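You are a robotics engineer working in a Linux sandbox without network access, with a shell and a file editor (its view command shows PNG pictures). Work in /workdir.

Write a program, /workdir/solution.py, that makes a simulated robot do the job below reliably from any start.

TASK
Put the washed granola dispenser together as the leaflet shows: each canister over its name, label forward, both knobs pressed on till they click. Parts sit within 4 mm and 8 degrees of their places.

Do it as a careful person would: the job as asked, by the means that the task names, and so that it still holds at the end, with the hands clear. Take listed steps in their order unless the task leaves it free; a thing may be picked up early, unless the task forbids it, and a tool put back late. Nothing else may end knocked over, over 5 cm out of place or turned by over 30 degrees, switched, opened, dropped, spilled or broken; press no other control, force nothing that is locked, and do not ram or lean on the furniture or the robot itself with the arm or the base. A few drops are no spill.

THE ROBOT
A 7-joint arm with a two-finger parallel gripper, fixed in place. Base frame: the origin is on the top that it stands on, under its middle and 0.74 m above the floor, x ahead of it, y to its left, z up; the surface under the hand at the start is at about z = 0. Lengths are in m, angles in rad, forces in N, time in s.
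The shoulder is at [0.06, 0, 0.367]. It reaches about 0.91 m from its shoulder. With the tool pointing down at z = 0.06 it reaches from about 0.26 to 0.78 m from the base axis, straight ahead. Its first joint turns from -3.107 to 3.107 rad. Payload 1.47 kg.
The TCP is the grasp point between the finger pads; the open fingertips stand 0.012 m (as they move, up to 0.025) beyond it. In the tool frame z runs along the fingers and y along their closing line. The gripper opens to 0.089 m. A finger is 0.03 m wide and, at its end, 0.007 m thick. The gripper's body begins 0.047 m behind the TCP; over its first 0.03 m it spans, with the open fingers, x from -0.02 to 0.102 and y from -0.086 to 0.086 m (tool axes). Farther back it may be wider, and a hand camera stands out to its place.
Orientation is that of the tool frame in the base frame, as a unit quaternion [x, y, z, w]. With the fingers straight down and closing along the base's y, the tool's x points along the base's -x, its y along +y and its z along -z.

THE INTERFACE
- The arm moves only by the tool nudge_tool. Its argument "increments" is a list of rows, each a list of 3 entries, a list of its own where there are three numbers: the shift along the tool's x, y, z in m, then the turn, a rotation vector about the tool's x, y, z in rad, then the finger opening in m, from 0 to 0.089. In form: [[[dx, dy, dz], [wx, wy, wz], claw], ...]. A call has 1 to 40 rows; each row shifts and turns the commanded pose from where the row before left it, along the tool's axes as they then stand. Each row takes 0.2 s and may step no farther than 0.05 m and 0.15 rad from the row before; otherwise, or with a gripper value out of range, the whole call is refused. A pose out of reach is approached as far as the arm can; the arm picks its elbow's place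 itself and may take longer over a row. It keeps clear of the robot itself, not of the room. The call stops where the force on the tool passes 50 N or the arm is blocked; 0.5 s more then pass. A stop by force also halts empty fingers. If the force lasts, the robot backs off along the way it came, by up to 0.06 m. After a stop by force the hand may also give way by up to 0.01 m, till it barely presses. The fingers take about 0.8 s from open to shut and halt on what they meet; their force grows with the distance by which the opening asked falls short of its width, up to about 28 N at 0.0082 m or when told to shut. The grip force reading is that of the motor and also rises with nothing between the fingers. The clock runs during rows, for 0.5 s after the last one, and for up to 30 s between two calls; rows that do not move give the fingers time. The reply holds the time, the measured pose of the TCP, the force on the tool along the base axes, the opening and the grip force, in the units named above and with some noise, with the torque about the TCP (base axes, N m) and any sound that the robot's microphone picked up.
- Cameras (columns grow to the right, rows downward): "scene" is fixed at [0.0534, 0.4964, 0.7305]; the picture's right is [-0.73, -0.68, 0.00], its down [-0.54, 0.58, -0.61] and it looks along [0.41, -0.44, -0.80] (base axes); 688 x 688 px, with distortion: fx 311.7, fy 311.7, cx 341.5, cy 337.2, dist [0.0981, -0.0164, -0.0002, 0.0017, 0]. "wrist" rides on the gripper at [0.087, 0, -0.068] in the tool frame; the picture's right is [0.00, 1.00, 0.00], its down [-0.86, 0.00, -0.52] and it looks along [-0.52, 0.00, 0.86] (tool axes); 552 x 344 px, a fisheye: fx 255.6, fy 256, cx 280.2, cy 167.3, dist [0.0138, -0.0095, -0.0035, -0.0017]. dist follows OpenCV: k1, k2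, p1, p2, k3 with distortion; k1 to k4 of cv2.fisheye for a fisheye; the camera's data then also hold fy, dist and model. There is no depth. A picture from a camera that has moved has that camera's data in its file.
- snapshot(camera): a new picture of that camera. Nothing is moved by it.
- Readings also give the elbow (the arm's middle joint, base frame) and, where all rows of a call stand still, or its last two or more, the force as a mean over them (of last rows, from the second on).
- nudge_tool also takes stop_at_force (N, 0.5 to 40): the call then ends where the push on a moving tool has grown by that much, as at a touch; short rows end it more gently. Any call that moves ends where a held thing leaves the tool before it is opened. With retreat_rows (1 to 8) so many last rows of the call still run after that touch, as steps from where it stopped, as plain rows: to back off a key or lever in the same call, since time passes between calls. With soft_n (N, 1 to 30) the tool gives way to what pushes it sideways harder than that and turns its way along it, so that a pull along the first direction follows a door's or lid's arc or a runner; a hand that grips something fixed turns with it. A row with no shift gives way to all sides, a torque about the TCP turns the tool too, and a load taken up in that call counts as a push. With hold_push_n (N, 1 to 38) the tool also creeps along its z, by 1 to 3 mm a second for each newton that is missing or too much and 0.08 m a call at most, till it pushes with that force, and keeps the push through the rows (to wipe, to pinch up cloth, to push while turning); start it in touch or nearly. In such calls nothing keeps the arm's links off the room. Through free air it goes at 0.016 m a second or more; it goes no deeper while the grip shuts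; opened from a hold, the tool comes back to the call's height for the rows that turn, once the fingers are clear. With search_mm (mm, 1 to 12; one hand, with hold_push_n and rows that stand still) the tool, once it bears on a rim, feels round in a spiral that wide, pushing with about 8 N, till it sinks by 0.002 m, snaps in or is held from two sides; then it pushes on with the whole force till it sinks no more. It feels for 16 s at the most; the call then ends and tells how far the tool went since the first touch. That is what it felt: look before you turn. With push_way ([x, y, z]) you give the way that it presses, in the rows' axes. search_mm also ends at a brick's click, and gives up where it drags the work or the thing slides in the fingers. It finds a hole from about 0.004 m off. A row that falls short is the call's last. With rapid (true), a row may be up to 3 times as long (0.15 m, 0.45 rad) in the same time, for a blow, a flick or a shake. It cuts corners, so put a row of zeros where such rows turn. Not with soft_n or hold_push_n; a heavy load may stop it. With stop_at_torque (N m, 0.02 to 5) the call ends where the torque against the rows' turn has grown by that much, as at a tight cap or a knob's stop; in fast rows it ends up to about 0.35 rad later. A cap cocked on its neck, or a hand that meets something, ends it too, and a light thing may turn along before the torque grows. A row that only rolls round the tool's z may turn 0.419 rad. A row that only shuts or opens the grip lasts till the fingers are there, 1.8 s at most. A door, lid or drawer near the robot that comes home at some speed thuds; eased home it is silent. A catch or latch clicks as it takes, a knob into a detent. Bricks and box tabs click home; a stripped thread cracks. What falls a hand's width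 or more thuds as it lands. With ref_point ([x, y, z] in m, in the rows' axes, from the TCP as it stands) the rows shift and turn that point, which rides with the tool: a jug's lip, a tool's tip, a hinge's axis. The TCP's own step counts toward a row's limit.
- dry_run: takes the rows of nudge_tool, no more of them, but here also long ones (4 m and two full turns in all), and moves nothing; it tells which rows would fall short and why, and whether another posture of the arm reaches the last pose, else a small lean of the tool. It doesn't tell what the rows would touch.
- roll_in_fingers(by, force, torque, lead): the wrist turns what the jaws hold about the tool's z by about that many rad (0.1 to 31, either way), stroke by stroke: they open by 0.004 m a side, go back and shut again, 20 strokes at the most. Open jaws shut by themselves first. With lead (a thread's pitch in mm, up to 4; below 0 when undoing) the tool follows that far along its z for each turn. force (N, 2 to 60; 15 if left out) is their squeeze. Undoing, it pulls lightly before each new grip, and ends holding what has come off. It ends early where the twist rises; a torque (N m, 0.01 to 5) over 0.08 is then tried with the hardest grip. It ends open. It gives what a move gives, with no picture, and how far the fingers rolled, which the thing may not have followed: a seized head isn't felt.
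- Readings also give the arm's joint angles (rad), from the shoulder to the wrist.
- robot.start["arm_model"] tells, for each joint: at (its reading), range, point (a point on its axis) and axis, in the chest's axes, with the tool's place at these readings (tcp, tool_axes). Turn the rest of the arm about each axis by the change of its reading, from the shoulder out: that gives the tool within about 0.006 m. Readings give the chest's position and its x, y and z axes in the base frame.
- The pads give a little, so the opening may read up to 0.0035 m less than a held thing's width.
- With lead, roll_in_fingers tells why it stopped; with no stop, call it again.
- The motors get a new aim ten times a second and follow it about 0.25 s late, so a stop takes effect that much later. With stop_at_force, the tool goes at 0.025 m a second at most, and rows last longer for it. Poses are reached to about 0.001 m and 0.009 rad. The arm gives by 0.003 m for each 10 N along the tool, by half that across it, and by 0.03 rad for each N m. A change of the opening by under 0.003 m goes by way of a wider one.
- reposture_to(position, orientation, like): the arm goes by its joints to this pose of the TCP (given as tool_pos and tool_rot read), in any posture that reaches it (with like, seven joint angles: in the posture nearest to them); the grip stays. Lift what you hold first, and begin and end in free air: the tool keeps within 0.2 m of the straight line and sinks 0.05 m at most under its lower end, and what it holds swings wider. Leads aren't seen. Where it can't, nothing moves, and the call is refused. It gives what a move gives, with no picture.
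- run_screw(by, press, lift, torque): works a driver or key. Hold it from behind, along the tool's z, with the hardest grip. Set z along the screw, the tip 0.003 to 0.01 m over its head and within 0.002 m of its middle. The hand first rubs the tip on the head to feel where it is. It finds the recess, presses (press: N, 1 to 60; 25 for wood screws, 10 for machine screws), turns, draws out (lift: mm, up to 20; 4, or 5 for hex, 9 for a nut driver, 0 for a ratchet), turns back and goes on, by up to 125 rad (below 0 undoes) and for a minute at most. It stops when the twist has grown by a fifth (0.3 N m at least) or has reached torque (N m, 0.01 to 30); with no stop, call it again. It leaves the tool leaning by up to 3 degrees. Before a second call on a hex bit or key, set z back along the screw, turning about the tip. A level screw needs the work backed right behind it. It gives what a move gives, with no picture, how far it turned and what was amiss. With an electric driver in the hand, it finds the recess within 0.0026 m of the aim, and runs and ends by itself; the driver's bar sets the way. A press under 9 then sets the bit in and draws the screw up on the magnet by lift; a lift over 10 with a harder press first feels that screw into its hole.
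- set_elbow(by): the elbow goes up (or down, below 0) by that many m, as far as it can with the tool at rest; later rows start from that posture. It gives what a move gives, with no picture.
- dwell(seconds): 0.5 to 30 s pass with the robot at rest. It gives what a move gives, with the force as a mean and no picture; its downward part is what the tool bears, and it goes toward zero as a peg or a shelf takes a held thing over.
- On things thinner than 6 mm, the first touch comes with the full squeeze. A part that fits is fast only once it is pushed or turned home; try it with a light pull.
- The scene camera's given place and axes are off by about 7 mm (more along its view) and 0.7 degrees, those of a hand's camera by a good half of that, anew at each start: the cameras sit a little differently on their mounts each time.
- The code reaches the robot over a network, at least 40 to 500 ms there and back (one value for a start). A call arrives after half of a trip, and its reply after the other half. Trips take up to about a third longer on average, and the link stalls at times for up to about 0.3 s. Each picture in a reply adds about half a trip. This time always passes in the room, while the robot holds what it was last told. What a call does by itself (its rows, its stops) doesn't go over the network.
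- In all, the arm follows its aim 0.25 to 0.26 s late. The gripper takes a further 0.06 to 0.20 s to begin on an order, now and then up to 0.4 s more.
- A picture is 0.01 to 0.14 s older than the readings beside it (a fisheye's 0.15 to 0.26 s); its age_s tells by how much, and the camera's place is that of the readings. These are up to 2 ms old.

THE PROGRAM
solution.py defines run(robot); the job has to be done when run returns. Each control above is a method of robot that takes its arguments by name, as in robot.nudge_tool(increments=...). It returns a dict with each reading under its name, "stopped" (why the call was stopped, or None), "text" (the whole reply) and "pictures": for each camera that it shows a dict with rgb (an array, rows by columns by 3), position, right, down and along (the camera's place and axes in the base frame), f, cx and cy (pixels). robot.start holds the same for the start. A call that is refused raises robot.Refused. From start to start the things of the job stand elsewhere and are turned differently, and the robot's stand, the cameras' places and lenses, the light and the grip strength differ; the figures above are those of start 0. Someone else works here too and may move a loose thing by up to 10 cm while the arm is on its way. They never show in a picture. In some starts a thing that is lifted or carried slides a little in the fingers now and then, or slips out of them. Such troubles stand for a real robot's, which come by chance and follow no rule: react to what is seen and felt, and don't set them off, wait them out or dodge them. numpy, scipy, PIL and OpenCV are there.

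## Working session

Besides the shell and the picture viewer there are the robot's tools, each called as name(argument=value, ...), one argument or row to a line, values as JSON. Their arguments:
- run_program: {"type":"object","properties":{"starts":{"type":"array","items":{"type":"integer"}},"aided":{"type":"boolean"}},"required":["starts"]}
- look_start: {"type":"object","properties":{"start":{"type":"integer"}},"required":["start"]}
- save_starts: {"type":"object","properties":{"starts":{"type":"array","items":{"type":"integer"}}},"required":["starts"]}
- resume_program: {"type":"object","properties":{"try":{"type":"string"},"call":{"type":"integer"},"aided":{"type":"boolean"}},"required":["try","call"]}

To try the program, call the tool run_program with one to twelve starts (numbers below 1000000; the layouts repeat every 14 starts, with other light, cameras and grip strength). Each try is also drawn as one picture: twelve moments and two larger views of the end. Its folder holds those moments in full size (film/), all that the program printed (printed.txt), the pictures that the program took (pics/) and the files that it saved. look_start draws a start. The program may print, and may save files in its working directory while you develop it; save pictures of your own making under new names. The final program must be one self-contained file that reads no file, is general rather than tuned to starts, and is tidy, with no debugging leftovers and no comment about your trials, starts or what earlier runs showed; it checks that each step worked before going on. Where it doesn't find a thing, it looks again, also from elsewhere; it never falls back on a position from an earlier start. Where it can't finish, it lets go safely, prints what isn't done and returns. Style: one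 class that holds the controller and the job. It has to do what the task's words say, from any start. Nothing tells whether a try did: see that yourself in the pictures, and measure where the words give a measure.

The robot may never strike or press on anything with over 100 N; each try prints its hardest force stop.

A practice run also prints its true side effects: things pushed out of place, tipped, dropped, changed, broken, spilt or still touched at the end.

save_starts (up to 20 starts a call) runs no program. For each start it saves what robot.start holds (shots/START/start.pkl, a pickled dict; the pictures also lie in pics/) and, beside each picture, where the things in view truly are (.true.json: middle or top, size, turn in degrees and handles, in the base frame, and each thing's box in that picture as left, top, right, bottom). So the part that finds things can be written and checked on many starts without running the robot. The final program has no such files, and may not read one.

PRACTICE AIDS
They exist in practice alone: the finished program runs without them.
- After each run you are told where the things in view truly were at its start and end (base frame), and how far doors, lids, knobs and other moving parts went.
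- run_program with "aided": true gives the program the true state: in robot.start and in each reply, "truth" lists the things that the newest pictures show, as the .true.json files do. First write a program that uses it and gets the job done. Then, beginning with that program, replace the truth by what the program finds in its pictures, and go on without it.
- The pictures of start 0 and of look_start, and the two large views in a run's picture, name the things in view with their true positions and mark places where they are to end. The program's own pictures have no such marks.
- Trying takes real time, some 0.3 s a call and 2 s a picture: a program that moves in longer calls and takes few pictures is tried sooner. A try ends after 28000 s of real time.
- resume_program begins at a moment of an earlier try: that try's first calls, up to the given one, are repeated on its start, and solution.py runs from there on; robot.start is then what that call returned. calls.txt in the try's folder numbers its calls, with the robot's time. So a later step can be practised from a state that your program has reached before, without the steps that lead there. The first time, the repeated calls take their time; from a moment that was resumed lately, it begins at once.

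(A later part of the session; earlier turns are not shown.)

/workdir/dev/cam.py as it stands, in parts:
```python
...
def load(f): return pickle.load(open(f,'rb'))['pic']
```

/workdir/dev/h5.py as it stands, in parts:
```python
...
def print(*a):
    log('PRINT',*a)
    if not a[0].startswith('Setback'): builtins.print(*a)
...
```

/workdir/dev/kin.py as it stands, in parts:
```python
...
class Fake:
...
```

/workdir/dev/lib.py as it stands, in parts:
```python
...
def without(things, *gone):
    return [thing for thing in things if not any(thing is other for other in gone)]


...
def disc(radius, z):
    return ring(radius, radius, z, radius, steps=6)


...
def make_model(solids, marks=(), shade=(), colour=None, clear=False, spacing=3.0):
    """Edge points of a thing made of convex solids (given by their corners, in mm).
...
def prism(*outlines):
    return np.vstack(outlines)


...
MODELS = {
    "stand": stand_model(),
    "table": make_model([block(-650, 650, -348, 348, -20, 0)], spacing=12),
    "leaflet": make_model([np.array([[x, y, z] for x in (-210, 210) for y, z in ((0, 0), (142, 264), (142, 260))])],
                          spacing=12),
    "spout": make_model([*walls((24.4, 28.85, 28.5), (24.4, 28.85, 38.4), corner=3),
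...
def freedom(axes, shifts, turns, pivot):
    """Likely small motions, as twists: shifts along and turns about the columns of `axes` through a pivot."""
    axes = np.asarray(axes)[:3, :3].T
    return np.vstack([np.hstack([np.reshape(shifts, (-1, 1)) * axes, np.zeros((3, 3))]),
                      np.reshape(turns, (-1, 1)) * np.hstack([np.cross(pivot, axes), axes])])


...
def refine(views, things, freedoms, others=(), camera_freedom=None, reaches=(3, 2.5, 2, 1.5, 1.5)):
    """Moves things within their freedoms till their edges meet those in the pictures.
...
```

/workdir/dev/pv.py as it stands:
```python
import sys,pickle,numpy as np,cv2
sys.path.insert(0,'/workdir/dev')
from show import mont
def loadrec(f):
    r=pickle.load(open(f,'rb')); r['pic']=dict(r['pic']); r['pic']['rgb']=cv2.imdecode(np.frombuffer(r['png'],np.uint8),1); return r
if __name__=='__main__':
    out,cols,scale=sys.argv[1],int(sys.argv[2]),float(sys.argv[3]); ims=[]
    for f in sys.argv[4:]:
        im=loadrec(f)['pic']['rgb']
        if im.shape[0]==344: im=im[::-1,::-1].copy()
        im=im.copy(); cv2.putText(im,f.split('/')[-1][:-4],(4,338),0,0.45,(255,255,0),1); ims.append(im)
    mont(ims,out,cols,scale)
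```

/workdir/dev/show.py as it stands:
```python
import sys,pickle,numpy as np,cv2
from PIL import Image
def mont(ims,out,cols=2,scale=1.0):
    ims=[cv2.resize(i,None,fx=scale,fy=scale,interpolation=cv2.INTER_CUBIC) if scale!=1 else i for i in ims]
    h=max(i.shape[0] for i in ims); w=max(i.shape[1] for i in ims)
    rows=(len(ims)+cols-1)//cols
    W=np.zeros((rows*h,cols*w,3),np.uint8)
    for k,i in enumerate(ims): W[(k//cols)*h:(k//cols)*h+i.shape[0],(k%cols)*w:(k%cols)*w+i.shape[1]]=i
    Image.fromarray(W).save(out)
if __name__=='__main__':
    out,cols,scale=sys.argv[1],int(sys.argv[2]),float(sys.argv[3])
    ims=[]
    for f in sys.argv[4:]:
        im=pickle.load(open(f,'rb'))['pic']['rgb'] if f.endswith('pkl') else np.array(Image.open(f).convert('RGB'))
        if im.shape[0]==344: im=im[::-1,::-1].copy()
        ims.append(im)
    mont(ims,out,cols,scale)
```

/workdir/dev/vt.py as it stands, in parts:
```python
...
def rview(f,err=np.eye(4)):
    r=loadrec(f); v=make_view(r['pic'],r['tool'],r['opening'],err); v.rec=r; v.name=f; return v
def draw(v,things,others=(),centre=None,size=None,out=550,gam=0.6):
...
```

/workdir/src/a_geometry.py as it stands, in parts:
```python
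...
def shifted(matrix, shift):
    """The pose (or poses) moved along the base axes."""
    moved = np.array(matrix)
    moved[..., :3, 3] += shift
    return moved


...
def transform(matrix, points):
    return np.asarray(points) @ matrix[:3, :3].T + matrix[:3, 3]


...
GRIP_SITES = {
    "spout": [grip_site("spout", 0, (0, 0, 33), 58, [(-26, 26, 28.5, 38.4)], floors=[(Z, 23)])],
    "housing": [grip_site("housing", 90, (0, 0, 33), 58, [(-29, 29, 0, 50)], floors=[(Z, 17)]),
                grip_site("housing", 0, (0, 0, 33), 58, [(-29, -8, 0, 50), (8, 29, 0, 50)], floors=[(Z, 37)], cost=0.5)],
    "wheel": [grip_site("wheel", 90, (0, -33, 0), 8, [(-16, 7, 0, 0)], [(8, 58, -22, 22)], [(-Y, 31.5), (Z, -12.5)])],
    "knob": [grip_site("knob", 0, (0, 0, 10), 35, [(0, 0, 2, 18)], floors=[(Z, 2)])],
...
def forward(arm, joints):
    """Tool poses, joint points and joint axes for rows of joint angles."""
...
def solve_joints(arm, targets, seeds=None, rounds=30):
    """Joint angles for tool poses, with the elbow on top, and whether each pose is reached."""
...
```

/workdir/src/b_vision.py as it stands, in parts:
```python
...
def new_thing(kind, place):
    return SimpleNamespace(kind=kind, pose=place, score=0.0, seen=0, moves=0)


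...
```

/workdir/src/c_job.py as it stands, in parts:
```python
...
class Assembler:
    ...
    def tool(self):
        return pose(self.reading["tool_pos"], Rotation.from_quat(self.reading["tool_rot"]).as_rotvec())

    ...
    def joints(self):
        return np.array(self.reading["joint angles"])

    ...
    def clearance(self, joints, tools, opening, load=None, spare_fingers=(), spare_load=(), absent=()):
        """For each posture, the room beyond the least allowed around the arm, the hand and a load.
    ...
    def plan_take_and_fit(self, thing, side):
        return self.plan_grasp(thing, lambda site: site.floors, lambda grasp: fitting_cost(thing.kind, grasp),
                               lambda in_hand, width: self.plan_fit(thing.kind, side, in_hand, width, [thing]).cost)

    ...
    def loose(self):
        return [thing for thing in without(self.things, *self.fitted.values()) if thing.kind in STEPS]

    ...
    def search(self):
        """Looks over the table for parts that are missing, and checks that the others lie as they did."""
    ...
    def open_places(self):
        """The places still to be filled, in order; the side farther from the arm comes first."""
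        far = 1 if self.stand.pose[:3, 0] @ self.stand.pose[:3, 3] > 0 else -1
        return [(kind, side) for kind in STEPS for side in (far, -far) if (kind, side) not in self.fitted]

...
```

```bash
cd /workdir; cut -c1-210 runs/014_start14/log.txt | head -120
```

```text
SURVEY t 79.8 cpu 50.938 pics 15 mount [ 1.035  1.153 -2.405] [-3.052  7.983 -2.487] red -1 missing []
  table [0.001 0.058 0.   ] -0.051 1.771
   stand [ 0.549 -0.122  0.   ] like 1.099 14668 err [-1.2 -0.8  0. ] yaw 0.1 tilt 0/0 0
   leaflet [ 0.13  -0.301  0.   ] like 1.31 507 err [-1.7 -1.9  0. ] yaw -0.1 tilt 0/0 0
   spout [0.443 0.056 0.   ] like 1.246 1474 err [-1.1 -1.1  0. ] yaw -0.2 tilt 0/0 0
   knob [0.765 0.101 0.   ] like 1.241 534 err [-1.2 -0.2 -0.5] yaw -6.3 tilt 0/0 0
   knob [0.214 0.111 0.   ] like 1.239 572 err [-2.1  0.1 -0.5] yaw 4.1 tilt 0/0 0
   spout [0.552 0.069 0.   ] like 1.188 1620 err [-1.4 -0.5  0. ] yaw 0.7 tilt 0/0 0
   canister [ 0.318 -0.198  0.   ] like 1.175 2194 err [-1.  -0.2 -0.5] yaw 0.2 tilt 0/0 -0.46
   lid [ 0.825 -0.099  0.   ] like 1.174 1337 err [-1.1 -0.1 -0.5] yaw 0.4 tilt 0/0 0
   housing [ 0.498 -0.249  0.   ] like 1.12 1893 err [-1.8 -0.   0. ] yaw -0.0 tilt 0/0 0
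   wheel [0.345 0.057 0.019] like 1.104 1226 err [-1.  -1.4 -0.6] yaw 0.3 tilt 0/90 0
   wheel [0.689 0.019 0.019] like 1.096 1196 err [-1.3 -0.4 -0.6] yaw -0.2 tilt 0/90 0
   housing [ 0.644 -0.355  0.   ] like 1.092 1812 err [-1.  -0.4  0. ] yaw -0.1 tilt 0/0 0
   canister [ 0.804 -0.269  0.   ] like 1.015 2271 err [-1.1 -0.5 -0.5] yaw -0.3 tilt 0/0 0.3
   lid [ 0.161 -0.19   0.   ] like 0.96 1104 err [-1.1 -0.2 -0.5] yaw 0.1 tilt 0/0 0
TAKE spout [0.552 0.069 0.   ] cost 0.605 lean 0 t 79.8 call 49 cpu 56
   p015_follow_part follow spout 0.41 err [-1.  -0.6  0. ] yaw 0.3 tilt 0/0 like [(1.09, 343), (1.08, 343), (0.69, 345), (0.2, 314)] 
   p016_follow_part follow spout 0.229 err [-1.  -0.3  0. ] yaw 0.2 tilt 0/0 like [(0.99, 354), (0.3, 158), (0.99, 354), (0.33, 214)] 
   gripped 0.058
   p017_insert slid False True err [ 0.3 -0.7  0.1] yaw 0.0 tilt 0/0 like [(0.99, 330), (0.99, 330)] 
   p018_insert slid False False err [-0.5 -1.2 -0.2] yaw -0.2 tilt 0/0 like [(0.87, 329), (0.88, 330)] 
   press spout True left 1.31 clicked False
   p020_inspect seated spout True misfit 0.97 0.261 err [1.2 0.3 0.4] yaw 0.3 tilt 0/0 like 1.094 2
TAKE spout [0.443 0.056 0.   ] cost 0.765 lean 7 t 162.1 call 88 cpu 60
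   p021_follow_part follow spout 0.71 err [-0.5 -0.7  0. ] yaw -0.0 tilt 0/0 like [(1.13, 341), (1.13, 341), (0.51, 306), (0.51, 352)] 
   p022_follow_part follow spout 0.321 err [-0.2 -0.6  0. ] yaw 0.2 tilt 0/0 like [(1.02, 325), (1.02, 325), (0.43, 157), (0.53, 155)] 
   gripped 0.058
   p023_insert slid False True err [ 0.8  0.4 -0.5] yaw 0.2 tilt 0/0 like [(0.92, 301), (0.92, 301)] 
   p024_insert slid False False err [0.9 0.9 0.2] yaw 0.2 tilt 0/1 like [(0.92, 272), (0.92, 272)] 
   press spout True left 0.482 clicked False
   p026_inspect seated spout True misfit 0.595 0.659 err [ 0.7  0.4 -0.1] yaw -0.6 tilt 0/0 like 1.007 2
TAKE housing [ 0.644 -0.355  0.   ] cost 0.012 lean 0 t 210.4 call 127 cpu 64
   p027_follow_part follow housing 0.039 err [-1.  -0.4  0. ] yaw -0.2 tilt 0/0 like [(1.16, 356), (1.16, 356), (0.97, 326), (0.47, 321)] 
   p028_follow_part follow housing 0.135 err [-1.1 -0.3  0. ] yaw -0.2 tilt 0/0 like [(1.09, 334), (1.09, 334), (0.88, 291), (0.44, 164)] 
   gripped 0.058
   p029_insert slid False True err [-0.7 -0.8  0. ] yaw 0.0 tilt 0/0 like [(1.14, 282), (1.19, 282)] 
   p030_insert slid False False err [-1.2 -0.   0.1] yaw 0.5 tilt 0/0 like [(1.14, 279), (1.18, 283)] 
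   STOP 160 nudge_tool 19 3 move/press_home/press_home/insert/advance t 257.5 [0.6221, -0.1213, 0.1632] F [1.0, -0.5, 1.6] op 0.058 24.8 stopped in row 19: the force on the tool changed by as much as was asked;
   press housing True left -0.017 clicked False
   p032_inspect seated housing True misfit 0.87 0.127 err [0.6 0.2 0.2] yaw -0.1 tilt 0/0 like 1.153 2
TAKE housing [ 0.498 -0.249  0.   ] cost 2.37 lean 0 t 265.1 call 167 cpu 68
   p033_follow_part follow housing 0.849 err [-1.   0.3  0. ] yaw -0.0 tilt 0/0 like [(1.2, 323), (1.2, 323), (0.89, 354), (0.67, 313)] 
   p034_follow_part follow housing 0.188 err [-0.8  0.2  0. ] yaw -0.0 tilt 0/0 like [(1.23, 293), (1.23, 293), (0.85, 336), (0.68, 232)] 
   gripped 0.058
   p035_insert slid False True err [-1.  -0.3 -0.5] yaw -0.1 tilt 0/0 like [(1.21, 264), (1.23, 265)] 
   p036_insert slid False False err [-0.3  0.5  0.2] yaw -0.2 tilt 0/0 like [(1.1, 262), (1.11, 262)] 
   STOP 195 nudge_tool 19 3 move/press_home/press_home/insert/advance t 307.0 [0.4943, -0.1194, 0.1842] F [0.4, 0.2, 0.0] op 0.0579 25.4 stopped in row 19: the force on the tool changed by as much as was asked;
   press housing True left 0.302 clicked False
   p038_inspect seated housing True misfit 0.555 0.265 err [0.8 0.7 0. ] yaw -0.1 tilt 0/0 like 1.155 2
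TAKE wheel [0.689 0.019 0.019] cost 0.75 lean 0 t 316.1 call 202 cpu 71
   p039_follow_part follow wheel 0.556 err [-0.8 -0.5 -0.6] yaw 0.0 tilt 0/90 like [(1.0, 201), (0.99, 201), (0.94, 199), (0.37, 200)] 
   p040_follow_part follow wheel 0.198 err [-0.7 -0.3 -0.6] yaw -0.3 tilt 0/90 like [(0.87, 198), (0.87, 198), (0.84, 194), (0.18, 53)] 
   gripped 0.008
   p041_insert slid False True err [ 0.8 -0.1  0.7] yaw 0.1 tilt 0/89 like [(0.99, 186), (1.02, 186)] 
   p042_insert slid False False err [0.4 0.2 0.6] yaw -0.2 tilt 0/90 like [(0.95, 186), (1.0, 186)] 
   STOP 236 nudge_tool 14 3 move/press_home/press_home/insert/advance t 369.0 [0.6212, -0.0721, 0.1643] F [0.3, 0.5, 0.2] op 0.0078 25.2 stopped in row 12: the force on the tool changed by as much as was asked;
   press wheel True left -0.268 clicked False
   p044_inspect seated housing True misfit 0.562 0.332 err [ 0.1  0.5 -0. ] yaw -0.2 tilt 0/0 like 1.151 2
   p044_inspect seated wheel True misfit 0.726 0.513 err [0.6 1.1 0.1] yaw 0.3 tilt 15/90 like 0.973 2
TAKE wheel [0.345 0.057 0.019] cost 1.464 lean 7 t 378.4 call 243 cpu 74
   p045_follow_part follow wheel 0.222 err [-0.9 -1.3 -0.6] yaw 0.4 tilt 0/90 like [(1.02, 200), (1.02, 200), (0.96, 198), (0.4, 199)] 
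   p046_follow_part follow wheel 1.045 err [ 0.2 -1.2 -0.6] yaw 0.5 tilt 0/90 like [(0.91, 196), (0.91, 196), (0.87, 194), (0.46, 200)] 
   gripped 0.008
   p047_insert slid True True err [ 0.8  0.6 -0.7] yaw 0.2 tilt 0/90 like [(0.94, 187), (1.04, 153)] 
   p048_insert slid False False err [ 1.7  0.2 -0. ] yaw -0.2 tilt 0/90 like [(1.03, 186), (1.04, 186)] 
   STOP 277 nudge_tool 14 3 move/press_home/press_home/insert/advance t 428.6 [0.4782, -0.0683, 0.1638] F [0.5, -0.7, -0.3] op 0.0076 24.6 stopped in row 12: the force on the tool changed by as much as was aske
   press wheel True left 0.465 clicked False
   p050_inspect seated housing True misfit 0.5 0.569 err [0.7 0.8 0.1] yaw 0.5 tilt 0/0 like 1.203 2
   p050_inspect seated wheel True misfit 1.372 0.363 err [0.7 0.6 0.5] yaw 0.2 tilt 9/90 like 1.003 2
TAKE knob [0.765 0.101 0.   ] cost 1.366 lean 56 t 437.5 call 284 cpu 87
   p051_follow_part follow knob 0.142 err [-1.1 -0.2 -0.5] yaw 2.6 tilt 0/0 like [(1.14, 94), (0.57, 94), (0.07, 38), (0.0, 18)] 
   p052_follow_part follow knob 0.622 err [-0.5 -0.4 -0.5] yaw 5.6 tilt 0/0 like [(0.92, 94), (0.46, 94), (0.19, 67), (0.17, 57)] 
   gripped 0.035
   p053_insert slid False True err [-0.2 -0.  -0.1] yaw 5.8 tilt 89/89 like [(0.99, 86), (1.0, 86)] 
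   p054_insert slid False False err [ 0.  -0.7 -0.1] yaw 6.2 tilt 90/90 like [(1.04, 82), (0.99, 84)] 
   STOP 316 nudge_tool 40 4 move/press_home/press_home/insert/advance t 496.9 [0.6217, -0.0561, 0.162] F [0.4, 3.6, -0.9] op 0.0351 25.1 None ['heard: snap']
   press knob True left -0.906 clicked True
   p056_inspect seated housing True misfit 1.105 0.163 err [ 0.8  0.9 -0.4] yaw 0.1 tilt 0/0 like 1.095 2
   p056_inspect seated knob True misfit 1.598 0.316 err [ 0.6 -0.5  0.3] yaw -0.2 tilt 90/90 like 0.976 2
TAKE knob [0.214 0.111 0.   ] cost 2.973 lean 31 t 507.7 call 325 cpu 93
   p057_follow_part follow knob 0.444 err [-1.7 -0.1 -0.5] yaw 4.1 tilt 0/0 like [(1.0, 104), (1.0, 106), (0.26, 93), (0.21, 106)] 
   p058_follow_part follow knob 0.745 err [-1.5  0.6 -0.5] yaw 4.9 tilt 0/0 like [(0.68, 106), (0.7, 106), (0.73, 106), (0.26, 76)] 
   gripped 0.034
   REFUSED 346 reposture_to it found no way there; nothing moved
   p059_insert slid True True err [ 2.   0.2 -2.8] yaw 1.1 tilt 86/90 like [(0.64, 78), (0.97, 82)] 
   p060_insert slid False False err [ 1.8  0.5 -2.4] yaw 5.8 tilt 90/94 like [(0.86, 82), (0.88, 82)] 
   STOP 358 nudge_tool 40 4 move/press_home/press_home/insert/advance t 558.8 [0.4782, -0.0496, 0.1503] F [0.1, -0.3, 0.1] op 0.0335 25.4 stopped in row 29: the force on the tool changed by as much as was asked
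   STOP 359 nudge_tool 20 6 move/press_home/press_home/insert/advance t 562.2 [0.4783, -0.0535, 0.1501] F [-0.3, 0.1, 2.3] op 0.0335 25.0 stopped in row 14: the force on the tool changed by as much as was asked
   STOP 360 nudge_tool 14 8 move/press_home/press_home/insert/advance t 565.2 [0.4778, -0.0542, 0.1499] F [-0.7, 0.6, 2.8] op 0.0335 25.1 stopped in row 12: the force on the tool changed by as much as was asked
   press knob True left 1.009 clicked True
   p062_inspect seated housing True misfit 0.193 0.193 err [ 1.1 -0.1 -0. ] yaw -0.1 tilt 0/0 like 1.15 2
   p062_inspect seated knob True misfit 1.26 0.452 err [ 1.  -0.6  1.3] yaw -0.5 tilt 90/90 like 0.95 2
TAKE canister [ 0.804 -0.269  0.   ] cost 0.948 lean 15 t 573.9 call 368 cpu 100
   p063_follow_part follow canister 0.599 err [-0.6 -0.3 -0.5] yaw -0.1 tilt 0/0 like [(1.02, 483), (1.02, 483), (0.44, 489), (0.46, 489)] 
   p064_follow_part follow canister 0.216 err [-0.5 -0.5 -0.5] yaw -0.2 tilt 0/0 like [(0.97, 434), (0.49, 434), (0.43, 463), (0.45, 463)] 
   gripped 0.003
   p065_insert slid True True err [ 0.7 -0.1 -0.7] yaw -0.3 tilt 1/1 like [(1.03, 409), (1.18, 407)] 
   p066_insert slid False False err [ 0.4 -0.  -0.2] yaw 0.2 tilt 0/0 like [(1.18, 407), (1.19, 408)] 
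   STOP 398 nudge_tool 20 3 move/press_home/press_home/insert/advance t 624.5 [0.6715, -0.1179, 0.2922] F [0.1, 0.1, -1.4] op 0.0026 22.4 stopped in row 20: the force on the tool changed by as much as was asked
   press canister True left 0.7 clicked False
   p068_inspect seated canister True misfit 1.058 0.214 err [0.8 0.1 0.1] yaw 0.1 tilt 0/0 like 1.115 2
TAKE canister [ 0.318 -0.198  0.   ] cost 0.658 lean 0 t 632.5 call 405 cpu 106
   p069_follow_part follow canister 0.625 err [-0.4 -0.4 -0.5] yaw 0.4 tilt 0/0 like [(1.17, 523), (1.17, 523), (0.52, 519), (0.56, 523)] 
   p070_follow_part follow canister 0.454 err [-0.5  0.1 -0.5] yaw 0.3 tilt 0/0 like [(1.15, 482), (1.16, 482), (0.51, 458), (0.54, 482)] 
   gripped 0.003
   p071_insert slid True True err [-1.4 -0.4 -0.2] yaw -0.2 tilt 1/1 like [(1.06, 425), (1.14, 425)] 
   p072_insert slid False False err [-1.   0.5 -0.2] yaw 0.2 tilt 0/0 like [(1.23, 425), (1.23, 425)] 
   STOP 438 nudge_tool 19 3 move/press_home/press_home/insert/advance t 683.2 [0.4787, -0.1707, 0.2892] F [-0.7, 0.5, -1.5] op 0.0028 22.3 stopped in row 19: the force on the tool changed by as much as was aske
   press canister True left -0.156 clicked False
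   p074_inspect seated canister True misfit 1.631 0.118 err [0.5 0.5 0.3] yaw -0.0 tilt 0/0 like 1.208 2
TAKE lid [ 0.161 -0.19   0.   ] cost 0.795 lean 16 t 691.4 call 445 cpu 117
   p075_follow_part follow lid 0.14 err [-1.  -0.1 -0.5] yaw 0.1 tilt 0/0 like [(1.01, 218), (0.99, 218), (0.2, 250), (0.18, 217)] 
   p076_follow_part follow lid 0.385 err [-0.7  0.1 -0.5] yaw 0.0 tilt 0/0 like [(1.02, 216), (1.02, 216), (0.45, 133), (0.46, 137)] 
   gripped 0.023
   route 4 3.836
   p077_insert slid False True err [-0.5  0.4 -0.4] yaw 0.3 tilt 1/0 like [(1.01, 172), (1.01, 172)] 
   p078_insert slid False False err [-0.3 -0.4  0.6] yaw 0.2 tilt 0/0 like [(1.0, 172), (1.01, 172)] 
   STOP 479 nudge_tool 16 3 move/press_home/press_home/insert/advance t 745.1 [0.621, -0.1193, 0.3339] F [-0.1, 0.8, -0.1] op 0.0234 25.2 stopped in row 16: the force on the tool changed by as much as was asked
   press lid True left 0.094 clicked False
```

View /workdir/runs/014_start16/film.png

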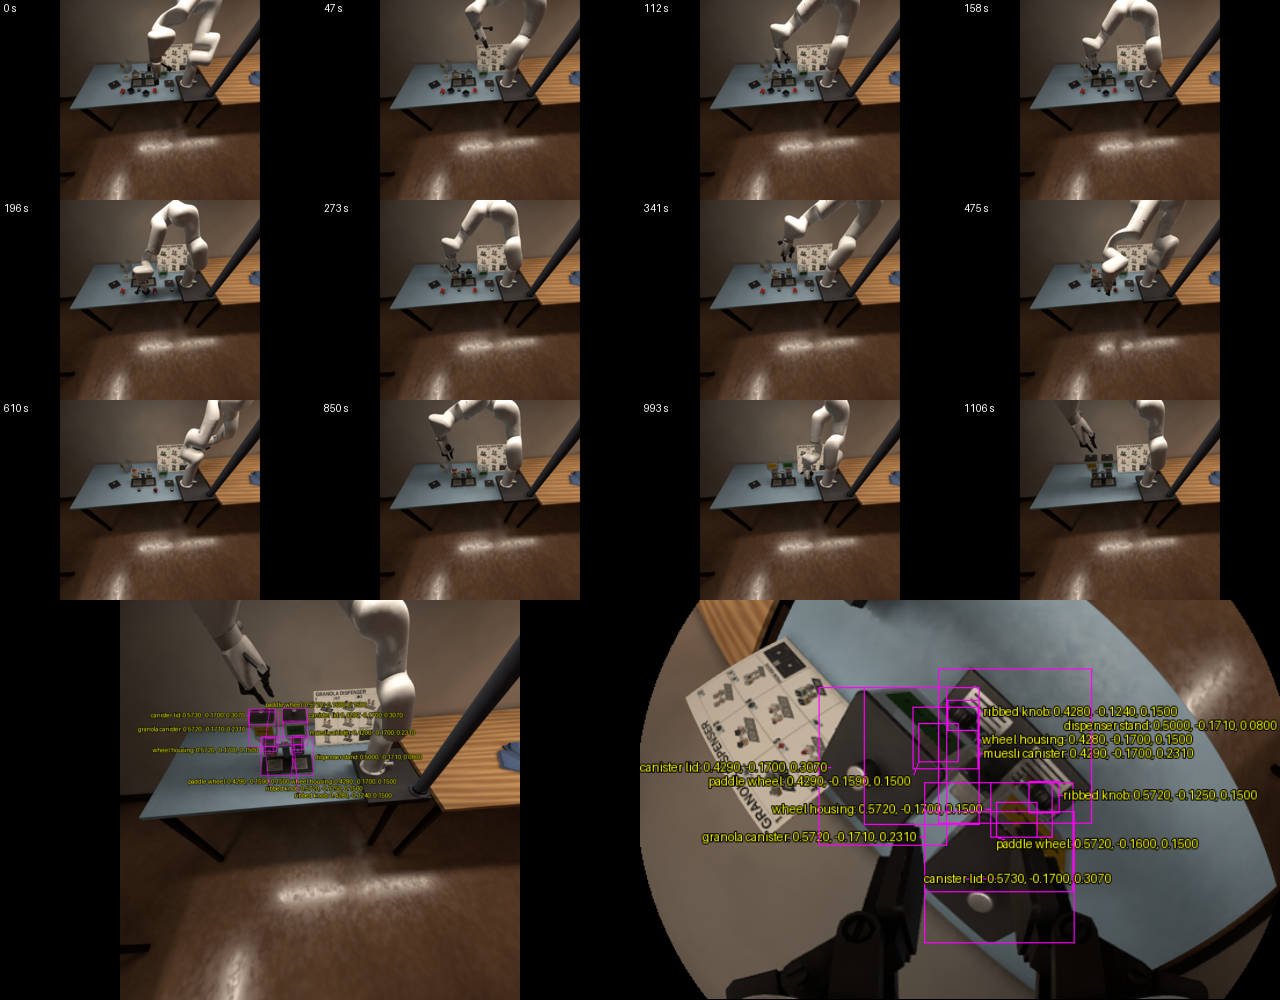

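```bash
cd /workdir; ls -l --time-style=full-iso runs/014_start16/{p000*,log.txt} | cut -c30-; grep -E "SURVEY|TAKE|PRINT|PUT|REFUSED|route|SEARCH|END|MOVED|False left" runs/014_start16/log.txt | cut -c1-170; tail -1 runs/014_start14/log.txt; grep -E "follow|slid|seated" runs/014_start16/log.txt | cut -c1-170 | awk 'NR>28 && NR<50'
```

```text
53 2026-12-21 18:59:19.555372929 +0000 runs/014_start16/log.txt
49 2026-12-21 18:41:27.450751305 +0000 runs/014_start16/p000_find_stand.pkl
SURVEY t 79.9 cpu 49.187 pics 15 mount [0.133 4.053 9.259] [ 1.55  -5.686 -0.975] red -1 missing []
TAKE spout [ 0.631 -0.03   0.   ] cost 0.58 lean 0 t 79.9 call 47 cpu 55
TAKE spout [0.475 0.02  0.   ] cost 0.735 lean 7 t 170.2 call 86 cpu 59
TAKE housing [ 0.696 -0.232  0.   ] cost 0.404 lean 0 t 223.5 call 125 cpu 62
TAKE housing [ 0.082 -0.176  0.   ] cost 0.95 lean 15 t 280.6 call 165 cpu 65
TAKE wheel [ 0.719 -0.036  0.019] cost 0.79 lean 0 t 340.7 call 206 cpu 70
TAKE wheel [ 0.38  -0.014  0.019] cost 1.281 lean 7 t 405.4 call 247 cpu 73
PRINT Setback: the wheel slipped out of the fingers.
SEARCH ['wheel'] [array([0.38  , 0.0382, 0.    ])]
TAKE wheel [ 0.374 -0.009  0.029] cost 2.412 lean 40 t 522.1 call 322 cpu 108
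   route None 9.627
PRINT Setback: there is no clear way.
TAKE wheel [ 0.374 -0.009  0.029] cost 2.412 lean 40 t 543.2 call 323 cpu 118
   route None 9.258
PRINT Setback: there is no clear way.
TAKE wheel [ 0.374 -0.009  0.029] cost 2.412 lean 40 t 554.5 call 324 cpu 127
   route None 9.283
PRINT Setback: there is no clear way.
TAKE wheel [ 0.374 -0.009  0.029] cost 2.412 lean 40 t 565.5 call 325 cpu 137
   route None 10.012
PRINT Setback: there is no clear way.
TAKE wheel [ 0.374 -0.009  0.029] cost 2.412 lean 40 t 576.4 call 326 cpu 147
   route None 9.493
PRINT Setback: there is no clear way.
TAKE wheel [ 0.374 -0.009  0.029] cost 2.412 lean 40 t 588.1 call 327 cpu 157
   route 4 8.229
TAKE knob [ 0.552 -0.044  0.   ] cost 1.31 lean 47 t 675.0 call 372 cpu 180
TAKE knob [ 0.191 -0.009  0.   ] cost 3.309 lean 31 t 754.8 call 416 cpu 188
TAKE canister [ 0.705 -0.4    0.   ] cost 0.727 lean 7 t 839.7 call 470 cpu 196
TAKE canister [ 0.265 -0.251  0.   ] cost 0.652 lean 0 t 903.8 call 509 cpu 202
TAKE lid [ 0.203 -0.121  0.   ] cost 0.978 lean 15 t 971.3 call 553 cpu 212
TAKE lid [ 0.825 -0.157  0.   ] cost 2.287 lean 47 t 1035.3 call 594 cpu 218
PRINT The dispenser is put together.
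END t 1105.5 cpu 222.954 pics 110 calls 640
END t 819.0 cpu 130.842 pics 88 calls 531
   p063_follow_part follow wheel 0.306 err [ 0.1 -0.1 -0.5] yaw 59.1 tilt 72/18 like [(0.93, 90), (0.44, 129), (0.38, 133), (0.18, 214)] 
   p064_follow_part follow wheel 0.67 err [-0.5  0.2 -0.5] yaw 59.1 tilt 72/18 like [(0.9, 197), (0.89, 197), (0.89, 152), (0.45, 139)] 
   p065_insert slid True True err [-0.3 -0.4  0.2] yaw 0.4 tilt 1/90 like [(0.84, 185), (0.94, 185)] 
   p066_insert slid False False err [-0.4 -0.4  0.2] yaw 1.1 tilt 1/90 like [(0.86, 185), (0.92, 185)] 
   p068_inspect seated housing True misfit 0.844 0.441 err [ 0.1 -0.   0.1] yaw -0.2 tilt 0/0 like 1.199 2
   p068_inspect seated wheel True misfit 0.961 0.218 err [-1.   0.   0.1] yaw -0.5 tilt 1/90 like 1.027 2
   p069_follow_part follow knob 0.202 err [ 0.6  0.7 -0.5] yaw -2.2 tilt 0/0 like [(1.13, 72), (0.64, 72), (0.18, 98), (0.16, 100)] 
   p070_follow_part follow knob 0.148 err [ 0.7  0.6 -0.5] yaw -2.4 tilt 0/0 like [(1.0, 72), (0.57, 72), (0.17, 79), (0.13, 52)] 
   p071_insert slid False True err [-0.7  0.7 -0.1] yaw -4.7 tilt 90/90 like [(0.88, 66), (0.8, 78)] 
   p072_insert slid False False err [-1.3  0.   0.4] yaw 3.7 tilt 90/90 like [(0.86, 66), (0.78, 64)] 
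   p074_inspect seated housing True misfit 0.911 0.73 err [-0.6 -0.  -0.6] yaw -0.2 tilt 0/0 like 1.015 2
   p074_inspect seated knob True misfit 1.203 0.737 err [-1.  -1.3  0.4] yaw -1.0 tilt 90/90 like 0.879 2
   p075_follow_part follow knob 0.371 err [-0.4 -0.4 -0.5] yaw -3.0 tilt 0/0 like [(0.94, 108), (0.93, 108), (0.23, 108), (0.43, 106)] 
   p076_follow_part follow knob 1.145 err [ 0.5  0.4 -0.5] yaw -2.9 tilt 0/0 like [(0.61, 104), (0.61, 104), (0.49, 106), (0.15, 62)] 
   p077_insert slid True True err [ 1.1 -0.4 -2.9] yaw -1.3 tilt 86/90 like [(0.59, 80), (0.92, 80)] 
   p078_insert slid True False err [ 1.6 -0.7 -3.2] yaw 7.0 tilt 90/94 like [(0.77, 82), (0.97, 54)] 
   p079_insert slid False True err [ 1.2  0.3 -2.5] yaw 2.0 tilt 90/94 like [(0.9, 82), (0.9, 82)] 
   p080_insert slid False False err [ 1.4 -0.3 -3.2] yaw 7.4 tilt 91/94 like [(0.78, 82), (0.83, 78)] 
   p082_inspect seated housing True misfit 0.58 0.248 err [-0.6 -0.2  0.3] yaw 0.2 tilt 0/0 like 1.116 2
   p082_inspect seated knob True misfit 0.858 0.431 err [-0.1 -0.7  0.7] yaw -0.2 tilt 90/90 like 0.937 2
   p083_follow_part follow canister 0.234 err [ 0.5  0.1 -0.5] yaw 0.4 tilt 0/0 like [(0.95, 521), (0.96, 521), (0.45, 521), (0.44, 508)] 
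```

```bash
cd /workdir/dev; cat > st.py <<'E'
from vt import *
from kin import Fake
def restore(f,cls=Assembler,start=0):
    S=pickle.load(open(f,'rb')); S=S.get('state',S)
    import re; n=int(re.search(r'start(\d+)',f).group(1))
    R=Fake(pickle.load(open(f'/workdir/shots/{n%14}/start.pkl','rb'))); A=cls(R); A.reading=S['reading']; R.q=A.joints; R.T=A.tool; R.op=A.opening=S['opening']
    A.mount_error=S['mount_error']; A.red_side=S['red_side']; A.unexplored_height=S['unexplored']; A.table=new_thing('table',S['table']) if S['table'] is not None else None
    for t in S['things']:
        n=new_thing(t['kind'],t['pose']); n.moves=t['moves']; n.redness=t['redness']; A.things.append(n)
        for k in t['fit']: A.fitted[k]=n
        if t['held']: A.held=n; n.in_hand=t['in_hand']; n.as_gripped=t['as_gripped']; n.site=GRIP_SITES[n.kind][t['site']]; R.w=n.site.width
        if n.kind=='stand': A.stand=n
    return A
E
cat > t8.py <<'E'
from st import *
A=restore(sorted(glob.glob('../runs/014_start16/s032*.pkl'))[1])
w=[t for t in A.loose() if t.kind=='wheel'][0]; p=A.plan_take_and_fit(w,A.open_places()[0][1]); A.opening=0.032
print(A.joints,p.joints,p.path[-1],A.clearance(p.joints[None],p.path[-1][None],0.032),A.clearance(A.joints[None],A.tool[None],0.032))
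print(A.arm.limits.T)
for z in (0.03,0.05,0.08,0.12,0.2):
    q,ok=solve_joints(A.arm,shifted(p.path[-1],Z*z)[None],p.joints[None]); print(q,ok,A.clearance(q,forward(A.arm,q)[0],0.032))
E
python t8.py; awk '{print $(NF-4)}' ../runs/014_start16/calls2.txt | tr -d , | sort -n | awk '{a[NR]=$1} END{print a[1],a[int(NR*.05)],a[int(NR*.2)],a[int(NR/2)],a[int(NR*.8)],a[int(NR*.95)],a[NR]}'; grep -n -B3 -A3 "^346 \|^347 " ../runs/014_start14/calls2.txt | cut -c1-230 | head
```

```text
[-2.52  0.39 -0.06  2.27  1.02  1.24 -1.49] [-0.26  0.2   0.    2.26  0.33  1.33  0.32] [[ 0.55 -0.69 -0.47  0.37]
 [-0.53 -0.72  0.44 -0.01]
 [-0.65  0.   -0.76  0.19]
 [ 0.    0.    0.    1.  ]] [0.02] [0.03]
[[-3.05 -2.02 -3.05 -0.05 -3.05 -1.66 -3.05]
 [ 3.05  2.06  3.05  3.16  3.05  3.11  3.05]]
[[-0.26  0.14  0.    2.24  0.32  1.41  0.35]] [ True] [0.04]
[[-0.26  0.1   0.    2.22  0.31  1.46  0.36]] [ True] [0.05]
[[-0.27  0.05  0.    2.19  0.31  1.54  0.38]] [ True] [0.05]
[[-0.27 -0.    0.    2.13  0.31  1.65  0.41]] [ True] [0.05]
[[-0.28 -0.06  0.    1.97  0.31  1.87  0.47]] [ True] [0.05]
-0.627 -0.182 -0.044 -0.007 0.019 0.075 0.25
284-343 nudge_tool 3 None grip/take/take/advance/advance t 535.4 [0.2175, 0.1134, 0.0309] F [1.2, 0.2, -0.5] op 0.0335 24.6 None ['mean force: [-0.1, -0.19, 0.12]'] [0.396, 0.398, 0.166, 2.688, -0.089, 0.616, 0.113]
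285-344 nudge_tool 3 None move/take/take/advance/advance t 536.5 [0.218, 0.1137, 0.0441] F [-0.8, -0.1, 0.7] op 0.0335 24.3 None [] [0.386, 0.347, 0.18, 2.693, -0.066, 0.67, 0.105]
286-345 nudge_tool 5 None move/take/take/advance/advance t 538.1 [0.2188, 0.1128, 0.1342] F [-0.5, 0.2, 0.1] op 0.0335 25.1 None [] [0.363, -0.023, 0.227, 2.726, 0.04, 0.997, 0.016]
287:347 nudge_tool 21 None move/travel/insert/advance/advance t 543.1 [0.4774, 0.0044, 0.1531] F [0.3, 0.4, -0.3] op 0.0335 24.9 None [] [0.37, 0.496, 0.072, 2.126, -0.949, 1.309, 2.669]
288-348 dwell 0 None look/<lambda>/insert/advance/advance t 544.2 [0.4772, 0.0045, 0.1532] F [-0.8, -0.4, 1.0] op 0.0335 24.8 None ['mean force: [-0.18, -0.09, -0.14]'] [0.368, 0.494, 0.072, 2.128, -0.951, 1.307, 2.669]
289-350 nudge_tool 2 None move/insert/advance/advance/run t 545.6 [0.4795, 0.0002, 0.1487] F [0.1, 0.2, 0.5] op 0.0335 24.8 None [] [0.398, 0.56, 0.056, 2.08, -0.967, 1.372, 2.702]
290-351 nudge_tool 9 4 move/feel_way/insert/advance/advance t 548.0 [0.4777, -0.0344, 0.1495] F [0.0, -0.2, -0.6] op 0.0335 25.1 None [] [0.358, 0.524, 0.019, 2.145, -1.018, 1.314, 2.695]
```

```bash
cd /workdir/dev; cat >> st.py <<'E'
def at(d,n,cls=Assembler):
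    f=glob.glob(f'/workdir/runs/{d}/p{n:03d}_*.pkl')[0]; A=restore(f,cls); return A,rview(f,A.mount_error)
E
cat > t8.py <<'E'
from st import *
ims=[]
for d,n in (('014_start14',58),('014_start14',59),('014_start14',53),('014_start16',76),('014_start16',77),('014_start16',71)):
    A,v=at(d,n)
    t=new_thing('knob',v.tool@A.held.as_gripped) if A.held else min(A.loose(),key=lambda t:np.linalg.norm((t.pose-v.tool)[:3,3]))
    ims.append(draw(v,[t],centre=transform(t.pose,(0,0,0.01)),size=0.075,out=400))
mont(ims,'../v/a.png',3,1)
E
python t8.py
```

```text
(no output)
```

View /workdir/v/a.png

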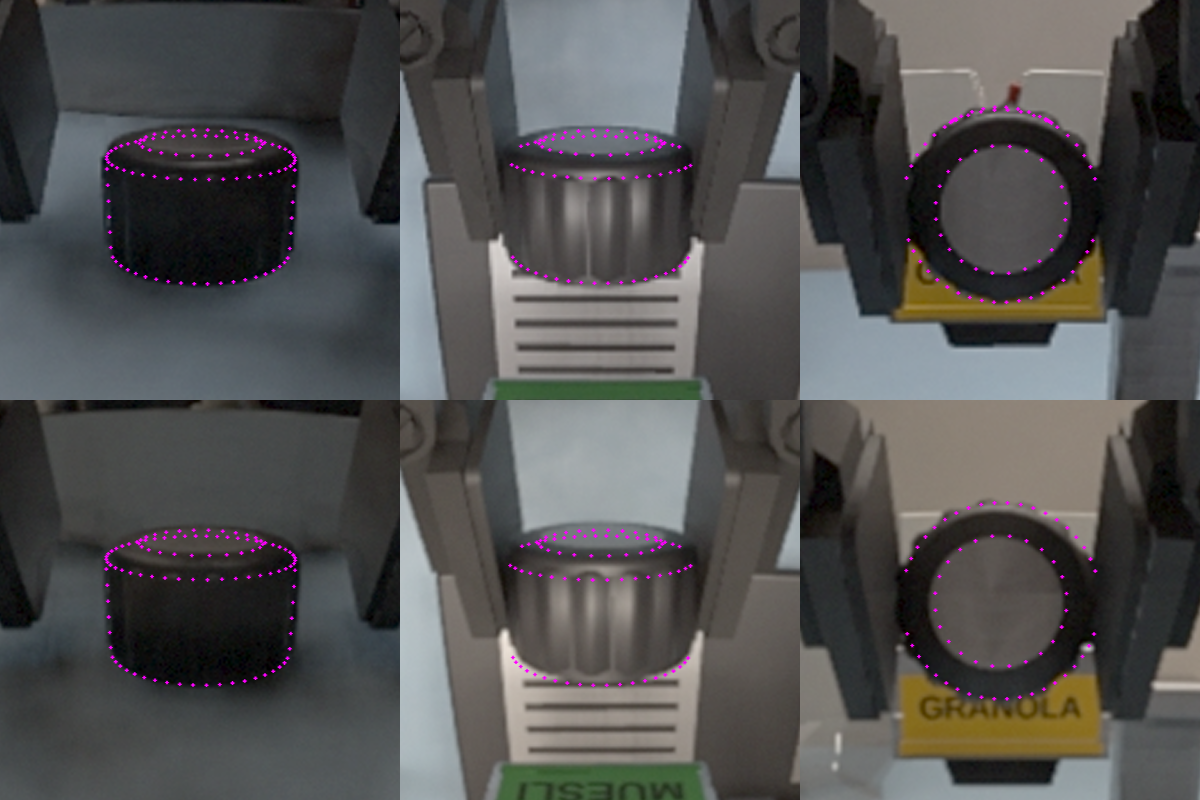

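```bash
cd /workdir/dev; cat > t8.py <<'E'
from st import *
import lib
D=[]
for d,ns in (('014_start14',(51,52,53,54,57,58,59)),('014_start16',(69,70,71,72,75,76,77))):
  for n in ns:
    A,v=at(d,n)
    t=new_thing('knob',v.tool@A.held.as_gripped) if A.held else min(A.loose(),key=lambda t:np.linalg.norm((t.pose-v.tool)[:3,3]))
    D.append((v,t.pose,without(A.things,t,A.held)))
def model(R,f,H,b,cap):
    a=np.linspace(0,np.pi/2,5)
    return make_model([prism(disc(R,b),*[disc(R-f+f*np.cos(x),H-f+f*np.sin(x)) for x in a])],[(disc(cap,H+0.2),Z)],colour=("dark",disc(14,10)))
def ev(m):
    lib.MODELS['knob']=m; sc=[]
    for v,P,o in D:
        t=new_thing('knob',P); refine([v],[t],[freedom(v.tool,[0.0005]*3,[0.003]*3,P[:3,3])],o); sc.append(t.score*(t.seen+10)/max(t.seen,1))
    return np.array(sc),t.seen
print(*ev(lib.MODELS['knob']))
for R,f,H,b,cap in [(17.2,3,21,0.8,11.2),(17.2,4,21,0.8,11.2),(17.2,2,21,0.8,11.2),(17.2,3,20.4,0.8,11.2),(17.2,3,21.6,0.8,11.2),(17.6,3,21,0.8,11.2),(16.8,3,21,0.8,11.2),(17.2,3,21,0.3,11.2),(17.2,3,21,1.4,11.2),(17.2,3,21,0.8,11.6)]:
    s,n=ev(model(R,f,H,b,cap)); print((R,f,H,b,cap),s,s.mean().round(3),n,len(lib.MODELS['knob'].points))
E
python t8.py
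```

```text
[0.87 0.72 0.76 0.74 0.76 0.52 0.51 0.88 0.78 0.71 0.69 0.72 0.48 0.46] 80
(17.2, 3, 21, 0.8, 11.2) [0.85 0.72 0.77 0.75 0.83 0.62 0.64 0.87 0.74 0.7  0.67 0.86 0.52 0.52] 0.719 54 384
(17.2, 4, 21, 0.8, 11.2) [0.83 0.65 0.76 0.75 0.78 0.61 0.6  0.84 0.71 0.66 0.64 0.82 0.54 0.54] 0.696 60 456
(17.2, 2, 21, 0.8, 11.2) [0.87 0.76 0.78 0.75 0.85 0.64 0.67 0.89 0.78 0.71 0.69 0.86 0.57 0.51] 0.739 54 384
(17.2, 3, 20.4, 0.8, 11.2) [0.84 0.63 0.76 0.76 0.77 0.56 0.66 0.85 0.72 0.67 0.65 0.81 0.48 0.53] 0.691 54 384
(17.2, 3, 21.6, 0.8, 11.2) [0.87 0.75 0.77 0.81 0.86 0.73 0.78 0.88 0.77 0.72 0.69 0.87 0.68 0.8 ] 0.784 55 384
(17.6, 3, 21, 0.8, 11.2) [0.92 0.85 0.81 0.79 0.91 0.72 0.69 0.91 0.77 0.73 0.72 0.89 0.69 0.44] 0.774 55 408
(16.8, 3, 21, 0.8, 11.2) [0.78 0.58 0.69 0.71 0.68 0.57 0.65 0.73 0.6  0.6  0.58 0.75 0.48 0.57] 0.64 55 360
(17.2, 3, 21, 0.3, 11.2) [0.85 0.72 0.77 0.75 0.85 0.72 0.75 0.87 0.74 0.7  0.67 0.87 0.66 0.45] 0.741 55 384
(17.2, 3, 21, 1.4, 11.2) [0.85 0.71 0.77 0.76 0.79 0.6  0.69 0.87 0.74 0.7  0.67 0.82 0.56 0.53] 0.72 55 384
(17.2, 3, 21, 0.8, 11.6) [0.84 0.65 0.69 0.68 0.8  0.61 0.6  0.85 0.64 0.61 0.61 0.84 0.52 0.55] 0.679 54 384
```

```bash
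cd /workdir/dev; sed -i '/^for R,f,H/,$d' t8.py; cat >> t8.py <<'E'
p=np.array([17.6,2.5,21.6,0.3,11.0]); best=ev(model(*p))[0].mean()
for it in range(3):
    for k,st in enumerate((0.25,0.5,0.3,0.3,0.2)):
        for sg in (1,-1):
            q=p.copy(); q[k]+=sg*st; s=ev(model(*q))[0].mean()
            if s>best+0.001: p,best=q,s; break
print(p,best,*ev(model(*p)))
E
python t8.py
```

```text
[0.87 0.72 0.76 0.74 0.76 0.52 0.51 0.88 0.78 0.71 0.69 0.72 0.48 0.46] 80
[17.35  3.   21.6   0.6  11.2 ] 0.8081017950701588 [0.9  0.81 0.81 0.8  0.87 0.76 0.81 0.9  0.79 0.74 0.72 0.87 0.72 0.79] 54
```

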